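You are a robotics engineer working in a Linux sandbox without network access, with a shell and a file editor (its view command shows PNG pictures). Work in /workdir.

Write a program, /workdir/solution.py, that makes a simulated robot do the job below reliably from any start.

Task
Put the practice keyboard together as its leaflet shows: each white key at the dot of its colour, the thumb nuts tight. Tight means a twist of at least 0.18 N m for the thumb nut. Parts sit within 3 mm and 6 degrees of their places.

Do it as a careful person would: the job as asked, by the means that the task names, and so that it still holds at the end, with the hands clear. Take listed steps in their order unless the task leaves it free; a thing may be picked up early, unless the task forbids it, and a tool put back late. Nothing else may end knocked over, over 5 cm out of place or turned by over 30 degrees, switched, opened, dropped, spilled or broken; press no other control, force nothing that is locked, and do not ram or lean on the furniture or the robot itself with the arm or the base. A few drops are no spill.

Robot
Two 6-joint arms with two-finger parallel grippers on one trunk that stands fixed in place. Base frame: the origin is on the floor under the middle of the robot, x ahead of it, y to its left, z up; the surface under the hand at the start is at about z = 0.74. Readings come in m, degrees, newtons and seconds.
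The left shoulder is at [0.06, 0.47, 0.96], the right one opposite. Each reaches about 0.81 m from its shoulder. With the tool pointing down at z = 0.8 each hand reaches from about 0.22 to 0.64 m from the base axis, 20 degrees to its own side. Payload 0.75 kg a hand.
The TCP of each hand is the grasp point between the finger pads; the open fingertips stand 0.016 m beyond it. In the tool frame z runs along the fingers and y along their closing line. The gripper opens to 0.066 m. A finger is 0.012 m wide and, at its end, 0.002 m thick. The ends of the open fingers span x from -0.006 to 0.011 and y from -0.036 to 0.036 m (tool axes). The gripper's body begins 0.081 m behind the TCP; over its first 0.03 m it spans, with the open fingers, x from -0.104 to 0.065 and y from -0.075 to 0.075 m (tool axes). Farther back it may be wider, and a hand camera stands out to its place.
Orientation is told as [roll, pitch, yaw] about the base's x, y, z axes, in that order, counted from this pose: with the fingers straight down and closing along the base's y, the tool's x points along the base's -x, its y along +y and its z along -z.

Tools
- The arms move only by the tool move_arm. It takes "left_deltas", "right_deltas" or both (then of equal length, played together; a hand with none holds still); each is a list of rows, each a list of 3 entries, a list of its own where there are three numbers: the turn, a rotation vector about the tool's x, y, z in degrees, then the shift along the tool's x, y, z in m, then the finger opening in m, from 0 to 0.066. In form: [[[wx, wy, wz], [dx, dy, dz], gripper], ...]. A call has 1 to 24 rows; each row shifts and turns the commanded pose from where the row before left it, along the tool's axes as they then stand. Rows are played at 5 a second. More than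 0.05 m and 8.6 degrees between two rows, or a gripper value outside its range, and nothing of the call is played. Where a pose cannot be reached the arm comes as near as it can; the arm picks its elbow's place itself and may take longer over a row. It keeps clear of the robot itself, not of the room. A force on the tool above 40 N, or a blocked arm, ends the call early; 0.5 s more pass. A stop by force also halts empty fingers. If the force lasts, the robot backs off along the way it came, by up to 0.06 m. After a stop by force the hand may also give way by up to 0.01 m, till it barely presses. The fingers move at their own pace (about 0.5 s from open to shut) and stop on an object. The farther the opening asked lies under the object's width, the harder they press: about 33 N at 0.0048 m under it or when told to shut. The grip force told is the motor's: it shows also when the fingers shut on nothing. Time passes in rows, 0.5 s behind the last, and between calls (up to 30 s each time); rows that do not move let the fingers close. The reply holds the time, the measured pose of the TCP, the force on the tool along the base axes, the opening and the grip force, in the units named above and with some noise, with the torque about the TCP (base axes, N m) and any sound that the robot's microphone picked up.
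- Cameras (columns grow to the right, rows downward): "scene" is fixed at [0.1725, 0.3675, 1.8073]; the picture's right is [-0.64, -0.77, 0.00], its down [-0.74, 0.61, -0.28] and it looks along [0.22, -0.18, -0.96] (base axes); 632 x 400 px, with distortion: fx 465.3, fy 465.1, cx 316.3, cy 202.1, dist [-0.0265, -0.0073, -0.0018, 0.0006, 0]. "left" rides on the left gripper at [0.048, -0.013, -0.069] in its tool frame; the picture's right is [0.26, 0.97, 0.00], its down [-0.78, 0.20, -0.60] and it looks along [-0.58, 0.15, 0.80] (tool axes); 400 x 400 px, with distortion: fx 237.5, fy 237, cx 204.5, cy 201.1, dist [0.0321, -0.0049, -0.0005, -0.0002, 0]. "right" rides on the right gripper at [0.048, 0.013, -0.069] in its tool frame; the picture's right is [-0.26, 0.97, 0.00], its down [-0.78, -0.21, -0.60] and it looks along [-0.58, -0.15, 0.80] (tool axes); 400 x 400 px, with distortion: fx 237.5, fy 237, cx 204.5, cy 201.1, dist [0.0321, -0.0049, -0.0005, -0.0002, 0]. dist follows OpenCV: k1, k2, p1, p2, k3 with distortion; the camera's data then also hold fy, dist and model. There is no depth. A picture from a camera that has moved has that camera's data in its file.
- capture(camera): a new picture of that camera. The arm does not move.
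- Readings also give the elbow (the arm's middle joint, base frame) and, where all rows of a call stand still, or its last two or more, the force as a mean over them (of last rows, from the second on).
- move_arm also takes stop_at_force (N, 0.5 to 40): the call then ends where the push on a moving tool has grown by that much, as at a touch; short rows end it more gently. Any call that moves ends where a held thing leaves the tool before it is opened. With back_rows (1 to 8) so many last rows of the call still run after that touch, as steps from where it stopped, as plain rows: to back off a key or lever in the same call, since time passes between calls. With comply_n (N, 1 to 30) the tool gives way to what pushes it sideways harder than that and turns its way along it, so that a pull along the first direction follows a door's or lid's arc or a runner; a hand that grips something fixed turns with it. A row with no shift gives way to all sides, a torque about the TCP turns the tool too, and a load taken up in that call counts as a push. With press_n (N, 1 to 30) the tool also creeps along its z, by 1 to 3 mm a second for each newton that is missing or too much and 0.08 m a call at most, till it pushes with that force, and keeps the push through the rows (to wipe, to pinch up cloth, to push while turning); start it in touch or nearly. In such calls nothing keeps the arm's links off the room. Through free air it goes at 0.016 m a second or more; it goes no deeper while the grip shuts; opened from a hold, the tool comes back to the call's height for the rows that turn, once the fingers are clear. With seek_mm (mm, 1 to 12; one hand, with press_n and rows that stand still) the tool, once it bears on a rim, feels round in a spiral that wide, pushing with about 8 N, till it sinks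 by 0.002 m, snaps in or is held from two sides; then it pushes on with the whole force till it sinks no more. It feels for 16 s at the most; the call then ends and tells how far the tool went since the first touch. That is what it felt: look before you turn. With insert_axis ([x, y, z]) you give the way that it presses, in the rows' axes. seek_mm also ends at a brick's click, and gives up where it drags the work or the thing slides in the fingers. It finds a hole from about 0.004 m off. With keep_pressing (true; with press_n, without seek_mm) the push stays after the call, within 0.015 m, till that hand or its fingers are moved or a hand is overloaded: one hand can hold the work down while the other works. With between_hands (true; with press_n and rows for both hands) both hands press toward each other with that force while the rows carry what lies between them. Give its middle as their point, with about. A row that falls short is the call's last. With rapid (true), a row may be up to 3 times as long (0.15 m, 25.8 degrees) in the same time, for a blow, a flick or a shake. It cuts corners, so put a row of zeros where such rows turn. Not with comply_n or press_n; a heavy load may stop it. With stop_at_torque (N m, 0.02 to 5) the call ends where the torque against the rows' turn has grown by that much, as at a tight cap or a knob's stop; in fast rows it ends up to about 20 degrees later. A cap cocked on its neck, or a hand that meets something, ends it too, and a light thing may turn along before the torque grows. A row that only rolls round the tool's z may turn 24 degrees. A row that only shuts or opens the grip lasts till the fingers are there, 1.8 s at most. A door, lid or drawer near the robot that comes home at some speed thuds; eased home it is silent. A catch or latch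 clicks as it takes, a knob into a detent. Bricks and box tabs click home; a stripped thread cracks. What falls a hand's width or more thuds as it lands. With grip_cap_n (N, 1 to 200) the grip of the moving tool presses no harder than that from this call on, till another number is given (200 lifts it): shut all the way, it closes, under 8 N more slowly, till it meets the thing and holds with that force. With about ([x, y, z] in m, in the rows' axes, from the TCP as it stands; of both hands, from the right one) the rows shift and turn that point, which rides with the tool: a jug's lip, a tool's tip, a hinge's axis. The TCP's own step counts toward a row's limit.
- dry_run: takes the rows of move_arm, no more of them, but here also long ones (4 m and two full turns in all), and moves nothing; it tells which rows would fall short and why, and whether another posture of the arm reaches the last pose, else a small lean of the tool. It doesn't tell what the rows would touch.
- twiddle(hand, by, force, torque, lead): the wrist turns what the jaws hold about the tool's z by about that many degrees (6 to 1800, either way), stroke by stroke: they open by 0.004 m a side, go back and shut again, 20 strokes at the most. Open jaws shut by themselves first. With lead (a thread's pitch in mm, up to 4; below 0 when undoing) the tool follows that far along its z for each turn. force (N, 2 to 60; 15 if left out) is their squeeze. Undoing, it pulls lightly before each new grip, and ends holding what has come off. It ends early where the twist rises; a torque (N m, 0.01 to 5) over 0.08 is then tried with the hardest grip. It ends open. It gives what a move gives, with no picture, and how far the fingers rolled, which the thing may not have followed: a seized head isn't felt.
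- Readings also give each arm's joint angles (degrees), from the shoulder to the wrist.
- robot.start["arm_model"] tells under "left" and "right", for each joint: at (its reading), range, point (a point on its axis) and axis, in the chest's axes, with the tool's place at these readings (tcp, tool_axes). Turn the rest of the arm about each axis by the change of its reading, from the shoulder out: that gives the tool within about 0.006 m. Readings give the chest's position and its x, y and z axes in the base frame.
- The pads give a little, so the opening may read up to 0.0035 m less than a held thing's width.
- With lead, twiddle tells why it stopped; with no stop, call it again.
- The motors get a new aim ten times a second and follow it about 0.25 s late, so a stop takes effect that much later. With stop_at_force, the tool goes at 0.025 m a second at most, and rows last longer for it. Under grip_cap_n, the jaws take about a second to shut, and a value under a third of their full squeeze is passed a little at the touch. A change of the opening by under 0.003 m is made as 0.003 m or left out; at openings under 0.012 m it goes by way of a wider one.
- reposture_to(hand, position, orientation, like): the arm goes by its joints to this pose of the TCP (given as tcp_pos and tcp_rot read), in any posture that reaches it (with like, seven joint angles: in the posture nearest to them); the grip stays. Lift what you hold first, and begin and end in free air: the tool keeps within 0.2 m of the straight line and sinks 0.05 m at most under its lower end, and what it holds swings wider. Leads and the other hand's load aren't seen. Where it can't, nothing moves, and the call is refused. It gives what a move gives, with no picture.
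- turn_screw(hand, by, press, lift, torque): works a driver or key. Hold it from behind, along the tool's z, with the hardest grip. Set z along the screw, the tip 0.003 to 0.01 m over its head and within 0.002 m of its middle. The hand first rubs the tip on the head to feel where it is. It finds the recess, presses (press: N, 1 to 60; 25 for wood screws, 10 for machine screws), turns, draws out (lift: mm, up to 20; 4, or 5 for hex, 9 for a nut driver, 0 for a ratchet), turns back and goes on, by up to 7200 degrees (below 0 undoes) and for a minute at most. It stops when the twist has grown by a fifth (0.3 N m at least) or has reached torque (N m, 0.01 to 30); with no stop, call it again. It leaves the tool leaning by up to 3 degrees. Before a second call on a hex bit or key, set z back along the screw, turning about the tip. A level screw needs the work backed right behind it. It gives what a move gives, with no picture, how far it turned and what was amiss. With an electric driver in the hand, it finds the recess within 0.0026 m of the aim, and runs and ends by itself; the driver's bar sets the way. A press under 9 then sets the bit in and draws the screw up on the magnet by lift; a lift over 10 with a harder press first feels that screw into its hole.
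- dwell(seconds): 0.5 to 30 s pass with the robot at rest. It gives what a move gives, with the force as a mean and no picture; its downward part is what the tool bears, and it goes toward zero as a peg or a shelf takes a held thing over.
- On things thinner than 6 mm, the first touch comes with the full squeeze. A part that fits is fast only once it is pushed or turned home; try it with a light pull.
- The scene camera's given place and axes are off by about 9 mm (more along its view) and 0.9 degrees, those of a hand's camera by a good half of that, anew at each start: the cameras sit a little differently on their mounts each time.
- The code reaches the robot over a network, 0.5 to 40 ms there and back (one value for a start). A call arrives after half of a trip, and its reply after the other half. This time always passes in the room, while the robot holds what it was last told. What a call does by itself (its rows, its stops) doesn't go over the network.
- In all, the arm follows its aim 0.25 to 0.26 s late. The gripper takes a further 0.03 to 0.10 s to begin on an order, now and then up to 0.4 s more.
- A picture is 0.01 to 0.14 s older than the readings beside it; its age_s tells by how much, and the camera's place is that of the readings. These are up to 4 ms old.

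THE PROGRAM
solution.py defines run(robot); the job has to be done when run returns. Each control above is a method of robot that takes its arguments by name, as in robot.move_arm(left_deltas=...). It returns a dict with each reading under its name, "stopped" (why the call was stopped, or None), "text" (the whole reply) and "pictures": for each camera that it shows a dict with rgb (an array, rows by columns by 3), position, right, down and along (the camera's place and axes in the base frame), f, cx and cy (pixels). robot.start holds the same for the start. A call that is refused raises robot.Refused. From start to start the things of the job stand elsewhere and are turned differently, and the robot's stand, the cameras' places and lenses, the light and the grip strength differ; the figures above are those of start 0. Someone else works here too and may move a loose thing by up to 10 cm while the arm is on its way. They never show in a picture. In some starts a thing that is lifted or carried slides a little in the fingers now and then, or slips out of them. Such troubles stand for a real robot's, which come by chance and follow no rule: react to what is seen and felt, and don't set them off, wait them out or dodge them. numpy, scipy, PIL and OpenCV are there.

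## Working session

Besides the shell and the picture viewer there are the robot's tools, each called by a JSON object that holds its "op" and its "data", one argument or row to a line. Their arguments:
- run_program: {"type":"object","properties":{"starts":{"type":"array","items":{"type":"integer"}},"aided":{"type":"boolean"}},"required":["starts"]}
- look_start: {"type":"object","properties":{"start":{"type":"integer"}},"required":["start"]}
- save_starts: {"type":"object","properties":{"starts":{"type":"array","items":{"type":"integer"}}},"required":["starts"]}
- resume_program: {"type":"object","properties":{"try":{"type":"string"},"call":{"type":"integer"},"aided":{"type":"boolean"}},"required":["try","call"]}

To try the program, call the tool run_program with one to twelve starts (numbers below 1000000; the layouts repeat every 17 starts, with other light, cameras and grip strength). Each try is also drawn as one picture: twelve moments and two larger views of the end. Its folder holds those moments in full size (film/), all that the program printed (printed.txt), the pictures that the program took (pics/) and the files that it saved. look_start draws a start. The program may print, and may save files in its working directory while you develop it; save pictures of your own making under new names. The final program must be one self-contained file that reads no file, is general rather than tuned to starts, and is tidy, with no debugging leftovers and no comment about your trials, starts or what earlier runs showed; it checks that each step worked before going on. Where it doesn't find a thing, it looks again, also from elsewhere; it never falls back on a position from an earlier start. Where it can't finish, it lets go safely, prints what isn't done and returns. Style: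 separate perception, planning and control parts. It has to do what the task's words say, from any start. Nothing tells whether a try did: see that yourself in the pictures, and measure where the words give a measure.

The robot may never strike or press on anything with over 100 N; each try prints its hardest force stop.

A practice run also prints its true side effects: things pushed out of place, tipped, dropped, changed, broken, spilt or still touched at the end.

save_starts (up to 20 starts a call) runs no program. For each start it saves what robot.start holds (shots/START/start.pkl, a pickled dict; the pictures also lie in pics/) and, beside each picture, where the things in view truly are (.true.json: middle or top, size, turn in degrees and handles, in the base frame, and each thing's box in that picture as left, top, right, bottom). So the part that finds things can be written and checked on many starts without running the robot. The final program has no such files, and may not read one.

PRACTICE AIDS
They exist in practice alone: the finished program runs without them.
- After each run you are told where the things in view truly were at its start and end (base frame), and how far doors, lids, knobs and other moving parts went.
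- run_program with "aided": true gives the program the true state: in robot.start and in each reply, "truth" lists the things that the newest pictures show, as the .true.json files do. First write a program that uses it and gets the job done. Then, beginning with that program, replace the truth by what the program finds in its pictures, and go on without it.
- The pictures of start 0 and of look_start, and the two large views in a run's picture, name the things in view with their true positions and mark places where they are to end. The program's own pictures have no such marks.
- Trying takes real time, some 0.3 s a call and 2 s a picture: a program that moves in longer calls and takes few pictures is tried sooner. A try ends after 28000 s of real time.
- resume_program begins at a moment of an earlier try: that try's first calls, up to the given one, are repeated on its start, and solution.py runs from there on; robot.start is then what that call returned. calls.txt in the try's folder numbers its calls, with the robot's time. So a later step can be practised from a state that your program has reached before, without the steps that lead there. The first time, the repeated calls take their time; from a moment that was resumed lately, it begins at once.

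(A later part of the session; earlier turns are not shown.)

```bash
cd /workdir && cat src/80_skills.py src/85_screw.py src/90_run.py
```

```text
# ======================================================================
# Control: taking, setting down and fitting parts
# ======================================================================

class Lowering:
    """Brings the part in one hand down over its pins, first one pin and then the other."""

    def __init__(self, lookout, arm, step, goal):
        self.lookout, self.bench, self.arm, self.part = lookout, lookout.bench, arm, arm.held
        self.seat = inverse(self.bench.bed.pose) @ goal
        self.seat[2, 3] = step.seat[2, 3]
        camera = apply(self.seat @ inverse(arm.hold), arm.kinematics.mount[:3, 3])
        self.pins = np.array(sorted(step.pins, key=lambda pin: (-pin[2], np.linalg.norm(pin - camera))))
        self.span = self.pins[-1] - self.pins[0]
        # Where both pins are equally high, the part is tilted so that it meets the second one later.
        self.tilt = np.cross(self.span, UP) * max(0.0, 6 + self.span[2]) / max(self.span @ self.span, 1)

    def over(self, height, aside=(0, 0), swing=0.0, tilted=1.0):
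        """The tool pose that holds the first hole at a height over its pin, shifted aside or swung about the pin."""
        pivot = shift(*self.pins[0, :2], self.seat[2, 3])
        turn = pivot @ turn_z(swing) @ from_twist(np.r_[0, 0, 0, tilted * self.tilt]) @ inverse(pivot)
        return self.bench.bed.pose @ shift(*aside, height - self.seat[2, 3]) @ turn @ self.seat @ inverse(self.arm.hold)

    @property
    def holes(self):
        """Where the lower ends of the part's holes were last seen, in the bed's frame."""
        holes = self.pins * (1, 1, 0) + UP * self.seat[2, 3]
        return apply(inverse(self.bench.bed.pose) @ self.part.pose @ inverse(self.seat), holes)

    @property
    def height(self):
        return self.holes[0, 2]

    def depths(self):
        """Looks, and returns how deep each pin is in its hole; zero or less where it isn't in."""
        self.lookout.sight_bed(self.arm)
        offsets = self.pins - self.holes
        trace("  holes", (-offsets).round(1).tolist(), self.arm.reply[self.arm.side + "_ft_force"])
        return offsets[:, 2] * (np.linalg.norm(offsets[:, :2], axis=1) < 4)

    def approach(self):
        arm, top = self.arm, self.pins[0, 2]
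        self.lookout.send(arm, above(arm.kinematics, self.over(top), 38))
        self.lookout.sight_bed(arm, first=True)

    def meet_first_pin(self):
        arm, top = self.arm, self.pins[0, 2]
        for radius in (0.0, 1.1, 1.9, 1.1, 2.7):
            arm.glide(self.over(top + 5))
            self.depths()
            if not arm.settle(self.over(top + 2.5), 0.8, 1.3):
                continue
            for height in (1.0, -0.5, -2.0):
                arm.steer([self.over(top + height + 1.5 * (1 - share), radius * sway) for share, sway in circling(10 if radius else 1)], True)
                trace("    step", arm.miss(self.over(top + height)).round(1), arm.reply[arm.side + "_ft_force"])
            arm.sink(self.over(top - 4.5))
            if self.depths()[0] > 2.2:
                return
        raise Trouble(f"the {self.part.name} does not find its pin")

    def slide(self, end, tilted=1.0):
        """Takes the part along its pins to a height, in short steps, and jiggles it past the step in a stud."""
        arm, height, binds = self.arm, self.height, 0
        while height != end:
            height = max(end, height - 9, SHANK_TOP - 6 if height > SHANK_TOP - 3 else end)
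            arm.glide(self.over(height, tilted=tilted), 3, touching=True)
            if arm.miss(self.over(height, tilted=tilted))[2] < -3.3:
                binds += 1
                self.depths()
                if binds > 8:
                    raise Trouble(f"the {self.part.name} binds on its pin")
                height = self.height
                self.jiggle(height, tilted, binds)
                self.depths()

    def jiggle(self, height, tilted, bearing):
        """Rubs the part to and fro over whatever holds it up, with a growing push."""
        self.arm.steer([self.over(height - 4 * share, (1.8 + 1.5 * share) * sway, 0, tilted)
                        for share, sway in crisscross(23, bearing)], True)

    def meet_second_pin(self, lowest):
        arm, (first, second) = self.arm, self.pins[:, 2]
        start, end = min(first - 4, second + 3), max(lowest, second - 9)
        clear_of_neighbour = 0.6 * DEG * (self.part.kind == "key")
        for radius in (0.7, 1.4, 2.2, 3.0) + (4.0,) * (self.part.kind == "rail"):
            self.slide(start)
            reach = radius / np.linalg.norm(self.span[:2]) + 0.15 * DEG
            arm.steer([self.over(start + (end - start) * share, (0, 0), clear_of_neighbour * share + reach * sway[1], 1 - share)
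                       for share, sway in wiggle(22)], True)
            if self.depths().min() > 2.6:
                return
        raise Trouble(f"the {self.part.name} does not go down")

    def lowest(self):
        """The lowest height to which the hand can take the part and still open."""
        heights = self.seat[2, 3] + np.arange(0.5, 17)
        rooms = [hand_room(self.over(height, tilted=0), self.arm.width + 5, self.bench.apart_from(self.part), 0) for height in heights]
        return max([heights[0]] + [height + 1 for height, clear in zip(heights, rooms) if clear < 0.7])


class Fitter:
    """The hands' skills."""

    def __init__(self, lookout):
        self.lookout, self.bench = lookout, lookout.bench

    def widest_opening(self, tool, width, part):
        """The opening that leaves the fingers most room between a part and its neighbours."""
        others = self.bench.apart_from(part)
        return width + 2 * max((9, 7, 5, 4, 3), key=lambda gap: min(gap, hand_room(tool, width + 2 * gap, others, 0)))

    def close_on(self, move, tool):
        """Shuts the fingers, which are about at a tool pose, on a part. Returns by how much they missed that pose."""
        arm = move.arm
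        arm.grip(0)
        trace("gripped", arm.width, arm.miss(tool).round(1), arm.reply[arm.side + "_gripper_force"])
        if not -4.5 < arm.width - move.grasp.width < 6:
            raise Trouble(f"the fingers did not close on the {move.part.name}")
        missed = from_twist(to_twist(inverse(arm.tool) @ tool) * (1, 0, 1, 0, 1, 0))
        arm.held, arm.hold, arm.errand = move.part, missed @ inverse(move.grasp.tool), move
        return missed

    def take(self, move):
        """Picks a loose part up."""
        arm, part, grasp = move.arm, move.part, move.grasp
        part.pose = min((part.pose @ turn for turn in symmetries(part.name)), key=lambda like: np.abs(like - move.start).sum())
        grip = inverse(part.pose) @ move.start @ grasp.tool
        arm.opening = WIDE_OPEN
        self.lookout.send(arm, above(arm.kinematics, part.pose @ grip, 50))
        if not self.lookout.sight_part(arm, part):
            raise Trouble(f"the {part.name} is not where it was")
        tool = part.pose @ grip
        arm.opening = self.widest_opening(tool, grasp.width, part)
        if not (arm.settle(shift(z=26) @ tool, 1.5, 4) and arm.glide(shift(z=3) @ tool, 6) and arm.miss(tool)[2] > -8
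                and arm.settle(tool, 1.3, 1.8, 3)):
            raise Trouble(f"the fingers do not get down to the {part.name}")
        missed = self.close_on(move, tool)
        arm.lift(45)
        self.lookout.sight_load(arm, [missed @ blend(inverse(grasp.tool), inverse(grip), share) for share in (1, 0.5)])

    def hand_over(self, offer, onward):
        """Passes the held part to the other hand."""
        giver, taker, part = offer.arm, onward.arm, offer.part
        self.lookout.send(giver, giver.kinematics.joints(offer.goal @ inverse(giver.hold)))
        part.pose = giver.tool @ giver.hold
        taker.opening = WIDE_OPEN
        near = taker.kinematics.joints(part.pose @ onward.grasp.tool @ shift(z=-55))
        if near is None or not taker.travel(near, self.bench.level + HIGH_ENOUGH):
            raise Trouble(f"the {taker.side} hand does not get to the {part.name}")
        self.lookout.sight_offer(taker, giver)
        tool = part.pose @ onward.grasp.tool
        taker.opening = onward.grasp.width + 20
        if not (taker.settle(tool @ shift(z=-26), 3, 3) and taker.settle(tool, 1.5, 1.5)):
            raise Trouble(f"the {taker.side} hand does not get to the {part.name}")
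        self.close_on(onward._replace(start=onward.goal), tool)
        giver.held = None
        giver.grip(offer.grasp.width + 20)
        giver.glide(giver.tool @ shift(z=-60))

    def let_go(self, arm):
        """Opens the fingers just enough, and takes the hand up."""
        part, arm.held = arm.held, None
        part.pose = arm.tool @ arm.hold
        arm.grip(self.widest_opening(arm.tool, arm.width, part))
        arm.glide(shift(z=22) @ arm.tool, 6)
        arm.lift(25)
        arm.grip(WIDE_OPEN)

    def put_down(self, move):
        """Lays the held part on the mat."""
        arm, part, level = move.arm, move.part, self.bench.level
        self.lookout.send(arm, above(arm.kinematics, move.goal @ move.grasp.tool, 45))
        self.lookout.fit_load(arm, arm.picture())
        for tool in (move.goal @ inverse(arm.hold), move.goal @ move.grasp.tool):
            points = np.vstack([apply(arm.hold, part.shape.corners), hand_points(round(arm.width))[0]])
            tool = shift(z=level - apply(tool, points)[:, 2].min()) @ tool
            if arm.solve(tool) is not None and hand_room(tool, arm.width, self.bench.apart_from(part), 0) > -3:
                break
        if not (arm.glide(shift(z=6) @ tool) and arm.glide(tool, 3, touching=True)):
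            raise Trouble(f"the {part.name} does not get down to the mat")
        self.let_go(arm)
        rest = lying(part.shape, quarter_turns(move.goal))
        part.pose = shift(*part.middle[:2], level) @ turn_z(heading(part.pose)) @ shift(*-apply(rest, part.shape.middle)[:2]) @ rest

    def press(self, arm, part, tool, rise):
        """Pushes a part that stands `rise` too high down with the shut fingers, at the place where they held it."""
        tip = apply(inverse(part.pose) @ tool, (PAD_MIDDLE, 0, FINGER[0, 0]))
        top = 60 - min(part.shape.cast(np.array([tip[0], 0, 60]), -UP[None])[0][0], 60)
        tool = shift(z=top - tip[2]) @ tool
        arm.grip(0)
        arm.glide(shift(z=6) @ tool)
        for depth in np.arange(-2, rise + 2, 4):
            arm.steer([shift(*0.8 * sway, -depth - 4 * share) @ tool for share, sway in circling(8)], True)
            if arm.miss(shift(z=-depth - 4) @ tool)[2] < -7:
                break
        arm.lift(38)
        arm.grip(WIDE_OPEN)

    def seat(self, move, step):
        """Lowers the held part on to its pins, lets it go and sees that it is home."""
        arm, part = move.arm, move.part
        lowering = Lowering(self.lookout, arm, step, move.goal)
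        lowering.approach()
        lowering.meet_first_pin()
        lowering.meet_second_pin(lowering.lowest())
        lowering.slide(lowering.lowest(), tilted=0)
        tool = lowering.over(lowering.lowest(), tilted=0)
        trace("release", lowering.lowest() - step.seat[2, 3], arm.miss(tool).round(1))
        self.let_go(arm)
        for presses_left in (2, 1, 0):
            off = self.lookout.sight_seated(arm, part, lowering.seat)
            if off < 2.2:
                part.pose = self.bench.bed.pose @ lowering.seat
                return
            if off > 20 or not presses_left:
                raise Trouble(f"the {part.name} is not in its seat")
            self.press(arm, part, tool, off)

    def start_nut(self, move, step):
        """Slips the held nut over its stud, down to the start of the thread, and lets it go."""
        lowering = Lowering(self.lookout, move.arm, step, move.goal)
        lowering.approach()
        lowering.meet_first_pin()
        lowering.slide(step.seat[2, 3] + THREAD_LENGTH)
        if lowering.depths()[0] < 6:
            raise Trouble("the nut does not go down its stud")
        self.let_go(move.arm)
        move.part.pose = self.bench.bed.pose @ step.seat @ shift(z=THREAD_LENGTH)

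    def back_off(self, arm):
        """Takes a hand up from whatever it was doing, with its part if it still has one."""
        if arm.held and not arm.holding:
            arm.held.pose = arm.tool @ arm.hold
            self.bench.loose.remove(arm.held)
            arm.held = None
        if not arm.held and arm.opening < arm.width + 1 < WIDE_OPEN:
            arm.grip(arm.width + 8)
        arm.lift(np.clip(self.bench.level + HIGH_ENOUGH + 30 - arm.tool[2, 3], 0, 75), 6)


class Screwing:
    """Runs a thumb nut down its stud stroke by stroke, and tightens it."""

    # The twist in N m that has to be read: 0.18 for the nut, and the rest for the wrist's own friction.
    TIGHT = 0.28

    def __init__(self, lookout, nut, step):
        self.lookout, self.bench, self.nut, self.step = lookout, lookout.bench, nut, step
        self.plan = best_stroke(lookout.arms, self.bench, step)
        if not self.plan:
            raise Trouble("no hand can turn the nut")
        self.arm, self.angle = self.plan.arm, self.plan.first
        trace("SCREW", self.arm.side, brief(self.plan.grasp.tool), round(self.plan.first / DEG), round(self.plan.last / DEG))

    @property
    def gap(self):
        """How high the nut was last seen over the rail."""
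        return (inverse(self.bench.bed.pose @ self.step.seat) @ self.nut.pose)[2, 3]

    def at(self, angle, lift=0.0):
        return self.bench.bed.pose @ self.step.seat @ shift(z=self.gap + lift) @ turn_z(angle) @ self.plan.grasp.tool

    def turn(self, by, gripping=True):
        """Takes the hand round the stud, clockwise. Returns the twist against it at the end."""
        angles = np.linspace(self.angle, self.angle - by, int(abs(by) / (8.1 * DEG)) + 2)[1:]
        self.angle -= by
        if not self.arm.steer([self.at(angle, -0.7 * gripping) for angle in angles], gripping):
            raise Trouble("the hand does not get round the nut")
        trace("  turn", round(by / DEG), round(self.arm.twist, 2), self.arm.reply[self.arm.side + "_wrist_torque"], round(self.arm.width, 1), self.arm.miss(self.at(self.angle)).round(1))
        return self.arm.twist / -self.plan.grasp.tool[2, 2]

    def stroke(self, feeling):
        """Grips the nut, turns it, and goes back. Returns the greatest twist that was read.

        Pads that slip round a tight nut catch on its ribs, so a feeling stroke ends in short steps from one rib to the next.
        """
        arm, width, steps = self.arm, self.plan.grasp.width, [4.3 * DEG] * 7 * feeling
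        arm.opening = 0
        twists = [self.turn(step) for step in [self.angle - self.plan.last - sum(steps)] + steps]
        if abs(arm.width - width) > 5:
            raise Trouble("the fingers have lost the nut")
        arm.opening = width + 14
        self.turn(self.angle - self.plan.first, gripping=False)
        return max(twists)

    def tighten(self):
        """Returns once the nut is down and has twice held against enough twist."""
        arm, held, idle = self.arm, 0, 0.0
        arm.opening = self.plan.grasp.width + 14
        self.lookout.send(arm, above(arm.kinematics, self.at(self.angle), 28))
        self.lookout.sight_nut(arm, self.nut)
        mark = self.gap
        while held < 2 or self.gap > 3.5:
            if idle > 3:
                raise Trouble("the nut does not go down tight")
            if np.linalg.norm(arm.miss(self.at(self.angle))) > 1.7 and not arm.settle(self.at(self.angle), 1.5, 1.7):
                raise Trouble("the fingers do not get down to the nut")
            twist = self.stroke(feeling=bool(held or idle > 0.9 or self.gap < 1.5))
            held += twist > self.TIGHT
            self.lookout.sight_nut(arm, self.nut)
            idle += (self.plan.first - self.plan.last) / (2 * np.pi)
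            if self.gap < mark - THREAD_PITCH / 3:
                mark, idle = self.gap, 0.0
            trace("stroke", round(twist, 2), "gap", round(self.gap, 2))
        arm.lift(40)


# ======================================================================
# The job
# ======================================================================

class Assembly:
    """Goes through the leaflet's steps, and sorts out what goes wrong on the way."""

    MOST_MOVES = {"fit": 12, "tighten": 4}

    def __init__(self, robot):
        self.arms, self.bench = [Arm(robot, side) for side in ("left", "right")], Bench()
        self.lookout = Lookout(self.arms, self.bench)
        self.fitter = Fitter(self.lookout)
        self.hitches = (Trouble, robot.Refused)
        self.move = None

    def left_to_do(self):
        """The tasks that are still open, in their order: (verb, step)."""
        bench = self.bench
        return ([("tighten", step) for part, step in zip(bench.fitted, STEPS) if part.kind == "nut" and part not in bench.tight]
                + [("fit", step) for step in STEPS[len(bench.fitted):]])

    def attempt(self, action, *arguments):
        """Returns whether an action went through."""
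        try:
            action(*arguments)
            return True
        except self.hitches as hitch:
            print(f"Hitch: {hitch}.")
            trace("HITCH", action.__name__, hitch)
            return False

    def fit(self, step):
        """Makes one move toward fitting a step's part: to its seat, to a better place, upright, or clear of another."""
        arms, bench, fitter = self.arms, self.bench, self.fitter
        move, onward = fitting_move(arms, bench, step), None
        if not move:
            move, onward = righting_moves(arms, bench, step) or (clearing_move(arms, bench, step), None)
        if not move:
            raise Trouble(f"no hand can get at the {step.name}")
        trace("STEP", step.name, move.part.name, move.arm.side, move.final, bool(onward), round(move.cost, 1), brief(move.grasp.tool))
        self.move = move
        fitter.take(move)
        if onward:
            fitter.hand_over(move, onward)
        if not move.final:
            fitter.put_down(onward or move)
            return
        (fitter.start_nut if step.name == "nut" else fitter.seat)(move, step)
        bench.loose.remove(move.part)
        bench.fitted.append(move.part)

    def tighten(self, step):
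        nut = next(part for part, its_step in zip(self.bench.fitted, STEPS) if its_step is step)
        Screwing(self.lookout, nut, step).tighten()
        self.bench.tight.append(nut)

    def check_bed(self):
        """Finds the bed again, and takes back the last step if its part isn't where it was put."""
        bench, view = self.bench, self.lookout.check_bed()
        if not view:
            raise Trouble("the key bed is nowhere to be seen")
        if bench.fitted and bench.fitted[-1] not in bench.tight and bench.fitted[-1] in self.lookout.astray(view):
            bench.loose.append(bench.fitted.pop())

    def unload(self, arm):
        if arm.holding:
            self.fitter.put_down(unloading_move(arm, self.bench))

    def recover(self, step):
        """Frees the hands after a hitch, and finds out how things stand."""
        for arm in self.arms:
            self.attempt(self.fitter.back_off, arm)
        self.attempt(self.check_bed)
        for arm in self.arms:
            if not self.attempt(self.unload, arm):
                self.attempt(self.fitter.back_off, arm)
        if self.move:
            self.move.arm.mishaps[id(self.move.grasp)] += 1
        for part in [self.move.part] if self.move else self.bench.named(step.name)[-1:]:
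            self.attempt(self.lookout.check_place, part.middle)
        self.attempt(self.lookout.find_missing)

    def work(self):
        moves = collections.Counter()
        self.attempt(self.lookout.find_missing)
        while self.left_to_do():
            verb, step = self.left_to_do()[0]
            moves[verb, id(step)] += 1
            if moves[verb, id(step)] > self.MOST_MOVES[verb]:
                return
            self.move = None
            if any(arm.held for arm in self.arms) or not self.attempt(self.fit if verb == "fit" else self.tighten, step):
                self.recover(step)

    def inspect(self):
        """A last look at the keyboard."""
        view = self.lookout.check_bed()
        for part in self.lookout.astray(view) if view else ():
            print(f"The {part.name} does not look seated.")

    def finish(self):
        for arm in self.arms:
            self.attempt(self.unload, arm)
            self.attempt(self.lookout.park, arm)
        tasks = [f"{verb} the {step.name}" for verb, step in self.left_to_do()]
        print(f"Not done: {', '.join(tasks)}." if tasks else "The keyboard is put together, and both nuts are tight.")


def run(robot):
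    job = Assembly(robot)
    if job.attempt(job.lookout.survey) or job.attempt(job.lookout.survey):
        job.work()
        job.attempt(job.inspect)
    job.finish()
```

```bash
cd /workdir && cat src/22_kit.py src/32_hand.py src/50_plan.py src/55_grasp.py
```

```text
# The bed's frame: x away from the player, y to the left, the origin in the middle of its underside.
# A part's frame: x along it, from its front end on, and z up from its underside.
NOTES = ("do", "re", "mi", "fa", "sol", "la", "si")
PIN_Y = [(5.5 - k) * 13.71 for k in range(12)]
NOTE_Y = dict(zip(NOTES, (PIN_Y[k] for k in (0, 2, 4, 5, 7, 9, 11))))
SHARP_Y = [PIN_Y[k] for k in (1, 3, 6, 8, 10)]
DOT_Y = {note: (3 - k) * 23.5 for k, note in enumerate(NOTES)}
BED_TOP, KEY_SEAT, KEY_HEIGHT, CHEEK_HEIGHT, RAIL_HEIGHT, NUT_HEIGHT = 16.5, 25.8, 18.0, 36.0, 16.0, 14.0
BALANCE_X, BALANCE_TOP, GUIDE_X, GUIDE_TOP = 19.4, 53.6, 82.5, 47.5
STUD_X, STUD_Y, STUD_TOP, SHANK_TOP, DOWEL_X, DOWEL_TOP = 50.6, 98.0, 84.6, 64.0, -50.2, 30.5
THREAD_LENGTH, THREAD_PITCH = 6.0, 1.0
PRINT = 0.03


def bed_shape():
    width = around(0, 165.4)
    solids = [box("walnut", around(0, 243.4), around(0, 222.6), (0, BED_TOP)),
              box("felt", (-74, -46), width, (BED_TOP, 19.5)),
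              box("maple", around(BALANCE_X, 6.5), width, (BED_TOP, KEY_SEAT - 0.3)),
              box("crimson", around(BALANCE_X, 6.5), width, (KEY_SEAT - 0.3, KEY_SEAT)),
              box("maple", (94.6, 110.9), width, (BED_TOP, 26.2)),
              box("felt", (94.6, 110.9), width, (26.2, 26.5))]
    solids += [rod(note, -109.2, y, 9, (BED_TOP - 2, BED_TOP + PRINT)) for note, y in DOT_Y.items()]
    for y in PIN_Y:
        solids += pin("steel", BALANCE_X, y, 1.5, (KEY_SEAT, BALANCE_TOP))
        solids += pin("steel", GUIDE_X, y, 1.5, (BED_TOP, GUIDE_TOP))
    for y in (-STUD_Y, STUD_Y):
        solids += [rod("steel", STUD_X, y, 2.6, (BED_TOP, SHANK_TOP)), rod("steel", STUD_X, y, 2.9, (SHANK_TOP, STUD_TOP))]
        solids += pin("steel", DOWEL_X, y, 2.6, (BED_TOP, DOWEL_TOP))
    return Shape(solids)


def key_fittings(hole_x):
    through = (-PRINT, KEY_HEIGHT + PRINT)
    return [box("hole", around(hole_x, 6.4), around(0, 4.55), through),
            box("hole", around(hole_x + 63, 8.3), around(0, 4.45), through),
            rod("lead", hole_x + 77.1, 0, 4, (KEY_HEIGHT - 2, through[1])),
            rod("lead", hole_x + 89.1, 0, 4, (KEY_HEIGHT - 2, through[1]))]


def white_key_shape(note):
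    head, tail, body = DOT_Y[note] - NOTE_Y[note], around(0, 13), (0, KEY_HEIGHT)
    return Shape([box("white", (0, 44.3), around(head, 21.5), body),
                  box("white", (44.3, 105.2), tail, (KEY_HEIGHT - 0.4, KEY_HEIGHT)),
                  box("maple", (44.3, 105.2), tail, (0, KEY_HEIGHT - 0.4)),
                  box("maple", (105.2, 210), tail, body),
                  rod(note, 16.9, head, 8.8, (KEY_HEIGHT - 2, KEY_HEIGHT + PRINT))] + key_fittings(114.25))


def sharp_shape():
    tail, body = around(0, 12.5), (0, KEY_HEIGHT)
    return Shape([box("black", (0, 58.5), tail, body), box("black", (3, 58.5), around(0, 10), (KEY_HEIGHT, 28.6)),
                  box("maple", (58.5, 163.6), tail, body)] + key_fittings(67.7))


def bar_shape(material, length, width, height, holes):
    return Shape([box(material, (0, length), around(0, width), (0, height))]
                 + [rod("hole", x, 0, radius, (-PRINT, height + PRINT)) for x, radius in holes])


def nut_shape():
    return Shape([rod("brass", 0, 0, 13, (4.1, NUT_HEIGHT - 0.7)), rod("brass", 0, 0, 12.3, (3.4, NUT_HEIGHT)),
                  rod("brass", 0, 0, 8, (0, 3.4)), rod("bore", 0, 0, 3.35, (-PRINT, NUT_HEIGHT + PRINT))])


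SHAPES = {"bed": bed_shape(), **{note: white_key_shape(note) for note in NOTES}, "sharp": sharp_shape(),
          "cheek": bar_shape("walnut", 210, 24.8, CHEEK_HEIGHT, ((45, 3.7), (145.8, 3.7))),
          "rail": bar_shape("red", 222, 23.8, RAIL_HEIGHT, ((13, 3.85), (209, 3.85))), "nut": nut_shape()}


class Part:
    """One thing of the kit. Its pose is None while it isn't known where the thing is."""

    def __init__(self, name, place=None):
        self.name, self.shape, self.pose = name, SHAPES[name], place
        self.kind = "key" if name in NOTES else name

    @property
    def middle(self):
        return apply(self.pose, self.shape.middle)

    @property
    def lowest(self):
        return apply(self.pose, self.shape.corners)[:, 2].min()


# A step of the leaflet: the part, its seat in the bed's frame, and the pins (x, y, top) that it goes on to.
Step = collections.namedtuple("Step", "name seat pins")


def key_step(name, y, hole_x):
    return Step(name, shift(BALANCE_X - hole_x, y, KEY_SEAT), ((BALANCE_X, y, BALANCE_TOP), (GUIDE_X, y, GUIDE_TOP)))


STUDS = ((STUD_X, STUD_Y, STUD_TOP), (STUD_X, -STUD_Y, STUD_TOP))
RAIL_SEAT = BED_TOP + CHEEK_HEIGHT
STEPS = ([key_step(note, y, 114.25) for note, y in NOTE_Y.items()]
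         + [key_step("sharp", y, 67.7) for y in SHARP_Y]
         + [Step("cheek", shift(DOWEL_X - 45, stud[1], BED_TOP), (stud, (DOWEL_X, stud[1], DOWEL_TOP))) for stud in STUDS]
         + [Step("rail", shift(STUD_X, -111, RAIL_SEAT) @ turn_z(np.pi / 2), STUDS)]
         + [Step("nut", shift(*stud[:2], RAIL_SEAT + RAIL_HEIGHT), (stud,)) for stud in STUDS])
TABLE, MAT_THICKNESS = 740.0, 9.0


# A finger's outline from its tip up: z, then its span in x and its thickness, in the tool's frame.
FINGER = np.array([(15, -2, 8.5, 2.5), (-48, -10.5, 26, 20), (-59, -12, 33.5, 22), (-80, -12, 27.5, 22)], float)
PAD_MIDDLE, PAD_GIVE = 3.0, 0.7
HAND_BLOCKS = (((35, 68), (-30, 30), (-111, -62)), ((-35, 35), (-75, 75), (-111, -81)),
               ((-106, -35), (-25, 25), (-140, -92)), ((-30, 30), (-35, 35), (-220, -111)))


def finger_slice(z, opening, side):
    """The two opposite corners of a cut through one finger."""
    left, right, thickness = (np.interp(-z, -FINGER[:, 0], FINGER[:, k]) for k in (1, 2, 3))
    pad = opening / 2 + PAD_GIVE
    return (left, right), (side * pad, side * (pad + thickness)), (z, z)


def box_skin(spans, spacing):
    """Points all over the faces of a box."""
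    axes = [np.linspace(low, high, int(np.ceil(abs(high - low) / spacing)) + 1) for low, high in spans]
    grid = np.array(list(itertools.product(*axes)))
    return grid[((grid == grid[0]) | (grid == grid[-1])).any(1)]


@functools.lru_cache(maxsize=None)
def hand_points(opening):
    """Points on the hand, and how much more room than the fingertips each of them should be given."""
    fingers = [box_skin(finger_slice(z, opening, side), 4 if z > -10 else 9)
               for z in (15, 11, 7, 2, -4, -12, -21, -30, -39, -48, -59, -70) for side in (-1, 1)]
    points = np.concatenate(fingers + [box_skin(spans, 16) for spans in HAND_BLOCKS])
    return points, np.interp(-points[:, 2], (-15, 0, 60, 80), (0, 0.5, 4, 7))


# ======================================================================
# Planning: room to move, and places to look from
# ======================================================================

TRUNK = Shape([box("anything", (100, 166), (-800, 800), (700, 866))])
HIGH_ENOUGH = 108.0


def vantages(kinematics, target, level, distances):
    """Yields (joints, direction of view) for hand poses from which the camera sees a target well."""
    aim = kinematics.mount @ turn_x(12 * DEG)
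    points, _ = hand_points(WIDE_OPEN)
    for yaw, pitch, roll in itertools.product(range(0, 360, 30), (-15, 5, 25), (-20, 0, 20)):
        turn = turn_z(yaw * DEG) @ turn_y(pitch * DEG) @ turn_x(roll * DEG) @ FINGERS_DOWN
        extent = apply(turn, points)
        for distance in distances:
            tool = shift(*(target - apply(turn @ aim, (0, 0, distance)))) @ turn
            low, high = extent.min(0) + tool[:3, 3], extent.max(0) + tool[:3, 3]
            joints = kinematics.joints(tool, 5)
            if joints is not None and low[2] > level + HIGH_ENOUGH + 35 * (low[0] < 200) and high[0] < 690:
                yield joints, (turn @ aim)[:3, 2]


def best_vantage(kinematics, now, target, level, distances, used=()):
    """The joints for a steep look at a target, near the present ones and unlike the directions already used."""
    def cost(option):
        joints, direction = option
        likeness = sum(max(0.0, 0.5 - np.linalg.norm(direction - other)) for other in used)
        return 4 * (1 + direction[2]) + 0.5 * direction[1] + 0.15 * np.abs(joints - now).max() + 3 * likeness

    return min(vantages(kinematics, target, level, distances), key=cost, default=(None, None))


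def varied_vantages(kinematics, targets, level, count):
    """Joints for looks at targets from postures that differ as much as possible."""
    options = [joints for target in targets for joints, direction in vantages(kinematics, target, level, (210, 290))
               if direction[2] < -0.62]
    chosen = options[:1]
    while 0 < len(chosen) < min(count, len(options)):
        apart = (np.array(options)[:, None] - chosen) * (3, 1.5, 1, 1.5, 1.5, 0.5)
        chosen.append(options[np.linalg.norm(apart, axis=2).min(1).argmax()])
    return sorted(chosen, key=lambda joints: joints[5])


def room(points, things, floor, spare=0.0):
    """The least distance from points, less what each should have to spare, to things, the table and the trunk."""
    spare = np.broadcast_to(spare, len(points))
    least = (np.minimum(points[:, 2] - floor, TRUNK.gaps(points)) - spare).min()
    for thing in things:
        local = apply(inverse(thing.pose), points)
        near = (np.abs(local - thing.shape.middle) < thing.shape.size / 2 + 16).all(1)
        if near.any():
            least = min(least, (thing.shape.gaps(local[near]) - spare[near]).min())
    return least


def hand_room(tool, opening, things, floor):
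    points, spare = hand_points(round(opening))
    return room(apply(tool, points), things, floor, spare)


def raised(kinematics, joints, height):
    """Joints that hold the hand so much higher, drawn in toward the shoulder as far as that needs."""
    tool = shift(z=height) @ kinematics.tool(joints)
    inward = unit((kinematics.shoulder - apply(tool, (0, 0, -HAND))) * (1, 1, 0))
    options = (kinematics.joints(shift(*inward * draw) @ tool) for draw in range(0, 200, 10))
    return next((option for option in options if option is not None), joints)


def above(kinematics, tool, height):
    """Joints that hold the hand at a height over a tool pose; None if that pose is out of reach."""
    joints = kinematics.joints(tool)
    return None if joints is None else raised(kinematics, joints, height)


def circling(rows):
    """For each row of a searching move, the share of the way done and a point of one round that ends in the middle."""
    shares = np.arange(1, rows + 1) / rows
    return zip(shares, np.column_stack([np.cos(8 * shares), np.sin(8 * shares)]) * (shares < 0.85)[:, None])


def crisscross(rows, bearing):
    """For each row of a searching move, the share of the way done and a point of strokes through the middle."""
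    shares = np.arange(1, rows + 1) / rows
    ways = np.column_stack([np.cos(bearing + np.pi * shares), np.sin(bearing + np.pi * shares)])
    return zip(shares, ways * np.sin(6 * np.pi * shares)[:, None])


def wiggle(rows):
    """For each row of a searching move, the share of the way done and a point of a circling that swells and dies away."""
    shares = np.arange(1, rows + 1) / rows
    sways = np.column_stack([np.cos(5 * np.pi * shares), np.sin(5 * np.pi * shares)])
    return zip(shares, sways * np.interp(shares, (0, 0.2, 0.5, 0.8, 0.95), (0, 0.3, 1, 1, 0))[:, None])


def way_over(kinematics, start, end, load, ceiling):
    """Stations in joint space between two postures that keep the hand, and its load's points, above a ceiling."""
    points = np.vstack([hand_points(WIDE_OPEN)[0][::3], load])

    def lack(joints):
        spots = apply(kinematics.tool(joints), points)
        return (np.where(spots[:, 0] < 185, TRUNK.bounds[1, 2] + 15, ceiling) - spots[:, 2]).max()

    for extra in range(0, 150, 15):
        stations = [raised(kinematics, joints, max(lack(joints) + extra, 0)) for joints in (start, end)]
        if max(lack(joints) for joints in np.linspace(*stations, 12)) < 6:
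            break
    return stations + [end]



# ======================================================================
# Planning: grasps, and which hand takes a part where
# ======================================================================

# The tool's pose in the part's frame, the width between the pads, and what speaks against it in the air and at a seat.
Grasp = collections.namedtuple("Grasp", "tool width strain awkwardness")
# What speaks against each of some grasps for one arm, and at which of a part's like poses it is best made.
Access = collections.namedtuple("Access", "arm options costs places")
# One arm takes a part, seen as lying at `start`, and brings it to `goal`, which is its seat if `final`.
Move = collections.namedtuple("Move", "cost arm part grasp start goal final")
# One arm turns a nut on its stud clockwise, from a first angle to a last.
Stroke = collections.namedtuple("Stroke", "cost arm grasp first last")
LEANS = (-30, -15, 0, 12, 24, 35)
MEETING_POINT = (400, 0, 930)


def tool_at(x, tip, lean, turn):
    """The tool with its fingertips' lowest corner at height `tip`, its wrist leaning by `lean` degrees toward -x."""
    tip += 5 * abs(math.sin(lean * DEG))
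    return shift(x, 0, tip) @ turn_y(-lean * DEG) @ turn_z(turn) @ FINGERS_DOWN @ shift(-PAD_MIDDLE, 0, -FINGER[0, 0])


def nut_grasps():
    return [Grasp(shift(z=9.5) @ turn_y(-lean * DEG) @ turn_z(np.pi) @ FINGERS_DOWN @ shift(-PAD_MIDDLE, 0, -9),
                  26, 0.0, abs(lean) / 20 + (lean < 0)) for lean in (0, 10, 18, 26, 35, 43, -18, -30)]


def upright_grasps(name):
    """Those are cheap that lie near the part's middle and let the camera see a hole."""
    shape = SHAPES[name]
    holes = ((shape.low + shape.high) / 2)[shape.material == MATERIAL["hole"], 0]
    places, width, tip = {"sharp": ((15, 36, 99, 145), 12.5, 9), "cheek": ((70, 88, 108, 130, 140, 161), 24.8, 25),
                          "rail": ((55, 75, 111, 147, 167), 23.8, 4)}.get(name, ((62, 82, 132, 145, 190), 13, 8))
    found = []
    for x, lean, side in itertools.product(places, LEANS, (1, -1)):
        ahead = side * (holes[name == "cheek":] - x) * math.cos(lean * DEG)
        awkwardness = 3 * (not ((ahead > 12) & (ahead < 44)).any()) + (side * lean - 20) ** 2 / 2500
        # A cheek that is pushed down far from its stud cocks on it.
        awkwardness += (name == "cheek") * max(0.0, abs(x - holes[1]) - 16) / 3
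        found.append(Grasp(tool_at(x, tip, lean, np.pi * (side > 0)), width, ((x - shape.middle[0]) / 60) ** 2, awkwardness))
    return found


def toppled_grasps(name, quarters):
    shape = SHAPES[name]
    rest, body = lying(shape, quarters), shape.high[0] - shape.low[0]
    width = body[2] if quarters % 2 else 13 if name in NOTES else body[1]
    tip = apply(rest, (0, 0, body[2] / 2))[2] - 3.5
    return [Grasp(inverse(rest) @ tool_at(shape.middle[0] + x, tip, lean, turn), width, ((x - 12) / 40) ** 2 + abs(lean) / 40, 0.0)
            for x, lean, turn in itertools.product((-15, 10, 35, 60), (-25, 0, 25), (0, np.pi))]


@functools.lru_cache(maxsize=None)
def grasps(name, quarters=0):
    """The ways to hold a part from above, when it is rolled about its length by so many quarter turns."""
    if name == "nut":
        return nut_grasps()
    return toppled_grasps(name, quarters) if quarters else upright_grasps(name)


def symmetries(name):
    """The turns that leave a part as it was."""
    if name == "nut":
        return [turn_z(angle * DEG) for angle in range(0, 360, 15)]
    return [np.eye(4)] + [end_for_end(SHAPES[name])] * (name == "rail")


def stretch(kinematics, tool, rise):
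    """What speaks against a tool pose near the end of an arm's reach; infinite where it can't work there."""
    if any(kinematics.joints(shift(z=height) @ tool, margin) is None for height, margin in ((0, 2.5), (rise, 0.5))):
        return np.inf
    span = np.linalg.norm(apply(tool, (0, 0, -HAND)) - kinematics.shoulder)
    return (max(0.0, span - 555) / 25) ** 2 + span / 1000


def access(arm, options, places, things=(), floor=TABLE, gap=3, rise=45.0):
    """An arm's access to a part, given its like poses with a penalty for each, and the things around it."""
    costs = np.zeros((len(places), len(options)))
    for (row, (place, penalty)), (column, grasp) in itertools.product(enumerate(places), enumerate(options)):
        cost = penalty + arm.mishaps[id(grasp)] / 2 + stretch(arm.kinematics, place @ grasp.tool, rise)
        if cost < np.inf:
            clear = hand_room(place @ grasp.tool, grasp.width + 2 * gap, things, floor)
            cost += np.inf if clear < -0.5 else max(0.0, 3 - clear) / 3
        costs[row, column] = cost
    return Access(arm, options, costs.min(0), [places[row][0] for row in costs.argmin(0)])


def resting_access(arm, bench, part, place, rolls=(0,)):
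    """Access to a part that lies at a place. With rolls, the fingers may come at it so many degrees askew."""
    middle, quarters = shift(*part.shape.middle), quarter_turns(place)
    places = [(place @ turn @ middle @ turn_x(roll * DEG) @ inverse(middle), abs(roll) / 8)
              for turn in symmetries(part.name)[:1 if quarters else None] for roll in rolls]
    floor = bench.floor(apply(place, part.shape.middle))
    return access(arm, grasps(part.name, quarters), places, bench.apart_from(part), floor)


def picking_accesses(arms, bench, parts):
    """The arms' accesses to those of some loose parts that they can take, askew only if need be; the easiest first."""
    for rolls in ((0,), (-7, 7, -14, 14, -21, 21, -28, 28)):
        found = [(part, resting_access(arm, bench, part, part.pose, rolls)) for part in parts for arm in arms]
        found = [(part, start) for part, start in found if start.costs.min() < np.inf]
        if found:
            return sorted(found, key=lambda entry: (entry[1].costs + [grasp.strain for grasp in entry[1].options]).min())
    return []


def seat_access(arm, bench, step):
    """Fingers have to stay above the white keys, so a part may have to be let go a little over its seat."""
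    drop = {"cheek": 5.5, "rail": 0.0, "nut": THREAD_LENGTH}.get(step.name, 11.5)
    rise = step.pins[0][2] - step.seat[2, 3] - drop + 15
    places = [(bench.bed.pose @ shift(z=drop) @ step.seat @ turn, 0) for turn in symmetries(step.name)]
    things = [thing for thing in bench.things if thing.name != step.name or thing in bench.fitted]
    return access(arm, grasps(step.name, 0), places, things, bench.level, 2, rise)


def best_move(part, start, goal, final=False):
    """The cheapest grasp that suits two accesses of one arm."""
    costs = start.costs + goal.costs + [grasp.strain + final * grasp.awkwardness for grasp in start.options]
    best = costs.argmin()
    return Move(costs[best], start.arm, part, start.options[best], start.places[best], goal.places[best], final)


def cheapest(options):
    return min((option for option in options if option.cost < np.inf), key=lambda option: option.cost, default=None)


def free_places(bench, part, arms):
    """Yields poses on the mat at which a part would lie clear of everything else, first those near all these arms."""
    along = unit(bench.mat[1] - bench.mat[0])
    grid = box_skin([*zip(bench.mat.min(0), bench.mat.max(0)), (bench.level, bench.level)], 10)
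    distance = np.max([np.linalg.norm((grid - arm.kinematics.shoulder)[:, :2], axis=1) for arm in arms], 0)
    grid, distance = grid[distance < 750], distance[distance < 750]
    middle = part.shape.middle * (1, 1, 0)
    outline = box_skin([*part.shape.bounds.T[:2], (4, 4)], 14) - middle
    options = []
    for angle in math.atan2(along[1], along[0]) + np.arange(1 if part.kind == "nut" else 8) * np.pi / 4:
        points = grid[:, None] + apply(turn_z(angle), outline)
        clear = bench.inside_mat(points).min(1) + 4
        for thing in bench.apart_from(part):
            beyond = np.abs(apply(inverse(thing.pose), points) - thing.shape.middle) - thing.shape.size / 2
            clear = np.minimum(clear, np.linalg.norm(np.maximum(beyond, 0), axis=2).min(1))
        costs = np.maximum(distance, 500) / 30 - np.minimum(clear, 30) / 8
        options += [(costs[k], shift(*grid[k]) @ turn_z(angle)) for k in np.flatnonzero(clear > 11)]
    frames = np.array([frame for _, frame in sorted(options, key=lambda option: option[0])])
    for _ in range(120):
        if len(frames):
            yield frames[0] @ shift(*-middle)
            frames = frames[np.abs((frames - frames[0])[:, :2] * (99, 99, 0, 1)).max((1, 2)) > 25]


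def best_of_first(moves, count):
    return cheapest(itertools.islice((move for move in moves if move.cost < np.inf), count))


def setting_down(bench, part, start):
    """The move that lays a part down at any free place; None if there is none."""
    rest = lying(part.shape, quarter_turns(FINGERS_DOWN @ inverse(start.options[0].tool)))
    goals = (access(start.arm, start.options, [(place @ turn @ rest, 0) for turn in symmetries(part.name)], bench.apart_from(part), bench.level)
             for place in free_places(bench, part, [start.arm]))
    return best_of_first((best_move(part, start, goal) for goal in goals), 4)


def unloading_move(arm, bench):
    """The move that gets rid of what a hand holds: to a free place, or else back to where it came from."""
    taken = arm.errand
    return setting_down(bench, arm.held, Access(arm, [taken.grasp], np.zeros(1), [taken.start])) or taken._replace(goal=taken.start)


def relays(bench, part, start, seats):
    """Yields moves that lay a part down where one of the arms can take it on to its seat."""
    for place in free_places(bench, part, [seat.arm for seat in seats]):
        rests = {seat.arm: resting_access(seat.arm, bench, part, place) for seat in seats}
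        move = best_move(part, start, rests[start.arm])
        yield move._replace(cost=move.cost + min(best_move(part, rests[seat.arm], seat, True).cost for seat in seats) + 1)


def fitting_move(arms, bench, step):
    """The move that brings a part to the step's seat, or else to a place from which one can. None if there is none."""
    seats = [seat_access(arm, bench, step) for arm in arms]
    starts = picking_accesses(arms, bench, [part for part in bench.named(step.name) if not quarter_turns(part.pose)])
    moves = [best_move(part, start, seat, True) for part, start in starts for seat in seats if seat.arm is start.arm]
    if starts and min(move.cost for move in moves) > 5 and min(seat.costs.min() for seat in seats) < np.inf:
        moves += filter(None, [best_of_first(relays(bench, *starts[0], seats), 8)])
    return cheapest(moves)


def hands_apart(one, other):
    """The least distance between two hands that hold one part, with their fingers a little open."""
    points = [apply(grasp.tool, hand_points(round(grasp.width + 20))[0]) for grasp in (one, other)]
    return KDTree(points[0]).query(points[1])[0].min()


def righting_moves(arms, bench, step):
    """Two moves that roll a toppled part by a quarter turn, as one hand takes it over from the other; or None."""
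    toppled = [part for part in bench.named(step.name) if quarter_turns(part.pose)]
    for part, start in picking_accesses(arms, bench, toppled):
        taker, now = arms[start.arm is arms[0]], quarter_turns(part.pose)
        then = now - np.sign(now)
        facing = np.pi * (now * start.arm.kinematics.shoulder[1] < 0)
        meeting = shift(*MEETING_POINT) @ turn_z(facing) @ turn_x((now + then) * np.pi / 4) @ shift(*-part.shape.middle)
        offer = best_move(part, start, access(start.arm, start.options, [(meeting, 0)]))
        options = [grasp for grasp in grasps(part.name, then) if hands_apart(offer.grasp, grasp) > 22]
        onward = options and setting_down(bench, part, access(taker, options, [(meeting, 0)]))
        if offer.cost < np.inf and onward:
            return offer, onward
    return None


def clearing_move(arms, bench, step):
    """The move that takes away the loose part nearest to the step's part or to its seat; None if there is none."""
    wanted = bench.named(step.name) + [Part(step.name, bench.bed.pose @ step.seat)]
    gaps = {part: room(apply(part.pose, part.shape.edge_point[::8]), wanted, 0) for part in bench.loose if part not in wanted}
    for other in sorted((part for part in gaps if gaps[part] < 16), key=gaps.get):
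        moves = [setting_down(bench, part, start) for part, start in picking_accesses(arms, bench, [other])]
        if any(moves):
            return cheapest(filter(None, moves))
    return None


def strokes(arm, bench, step, grasp):
    """Yields the strokes of up to half a turn that an arm can give a nut on its stud with one grasp."""
    things, run = [thing for thing in bench.things if thing.kind != "nut"], []
    for angle in np.arange(552, 0, -8) * DEG:
        tool = bench.bed.pose @ step.seat @ turn_z(angle) @ grasp.tool
        joints, cost = arm.kinematics.joints(tool), stretch(arm.kinematics, tool, 28)
        if cost == np.inf or hand_room(tool, grasp.width + 14, things, bench.level) < 0 or joints[4] < 22 * DEG:
            run = []
            continue
        run = (run[-23:] if run and np.abs(joints - run[-1][1]).max() < 20 * DEG else []) + [(angle, joints, cost)]
        if len(run) > 5:
            yield Stroke(60 / len(run) + np.mean([entry[2] for entry in run]) / 2 + grasp.awkwardness, arm, grasp, run[0][0], angle)


def best_stroke(arms, bench, step):
    return cheapest(stroke for arm in arms for grasp in grasps("nut", 0) for stroke in strokes(arm, bench, step, grasp))
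```

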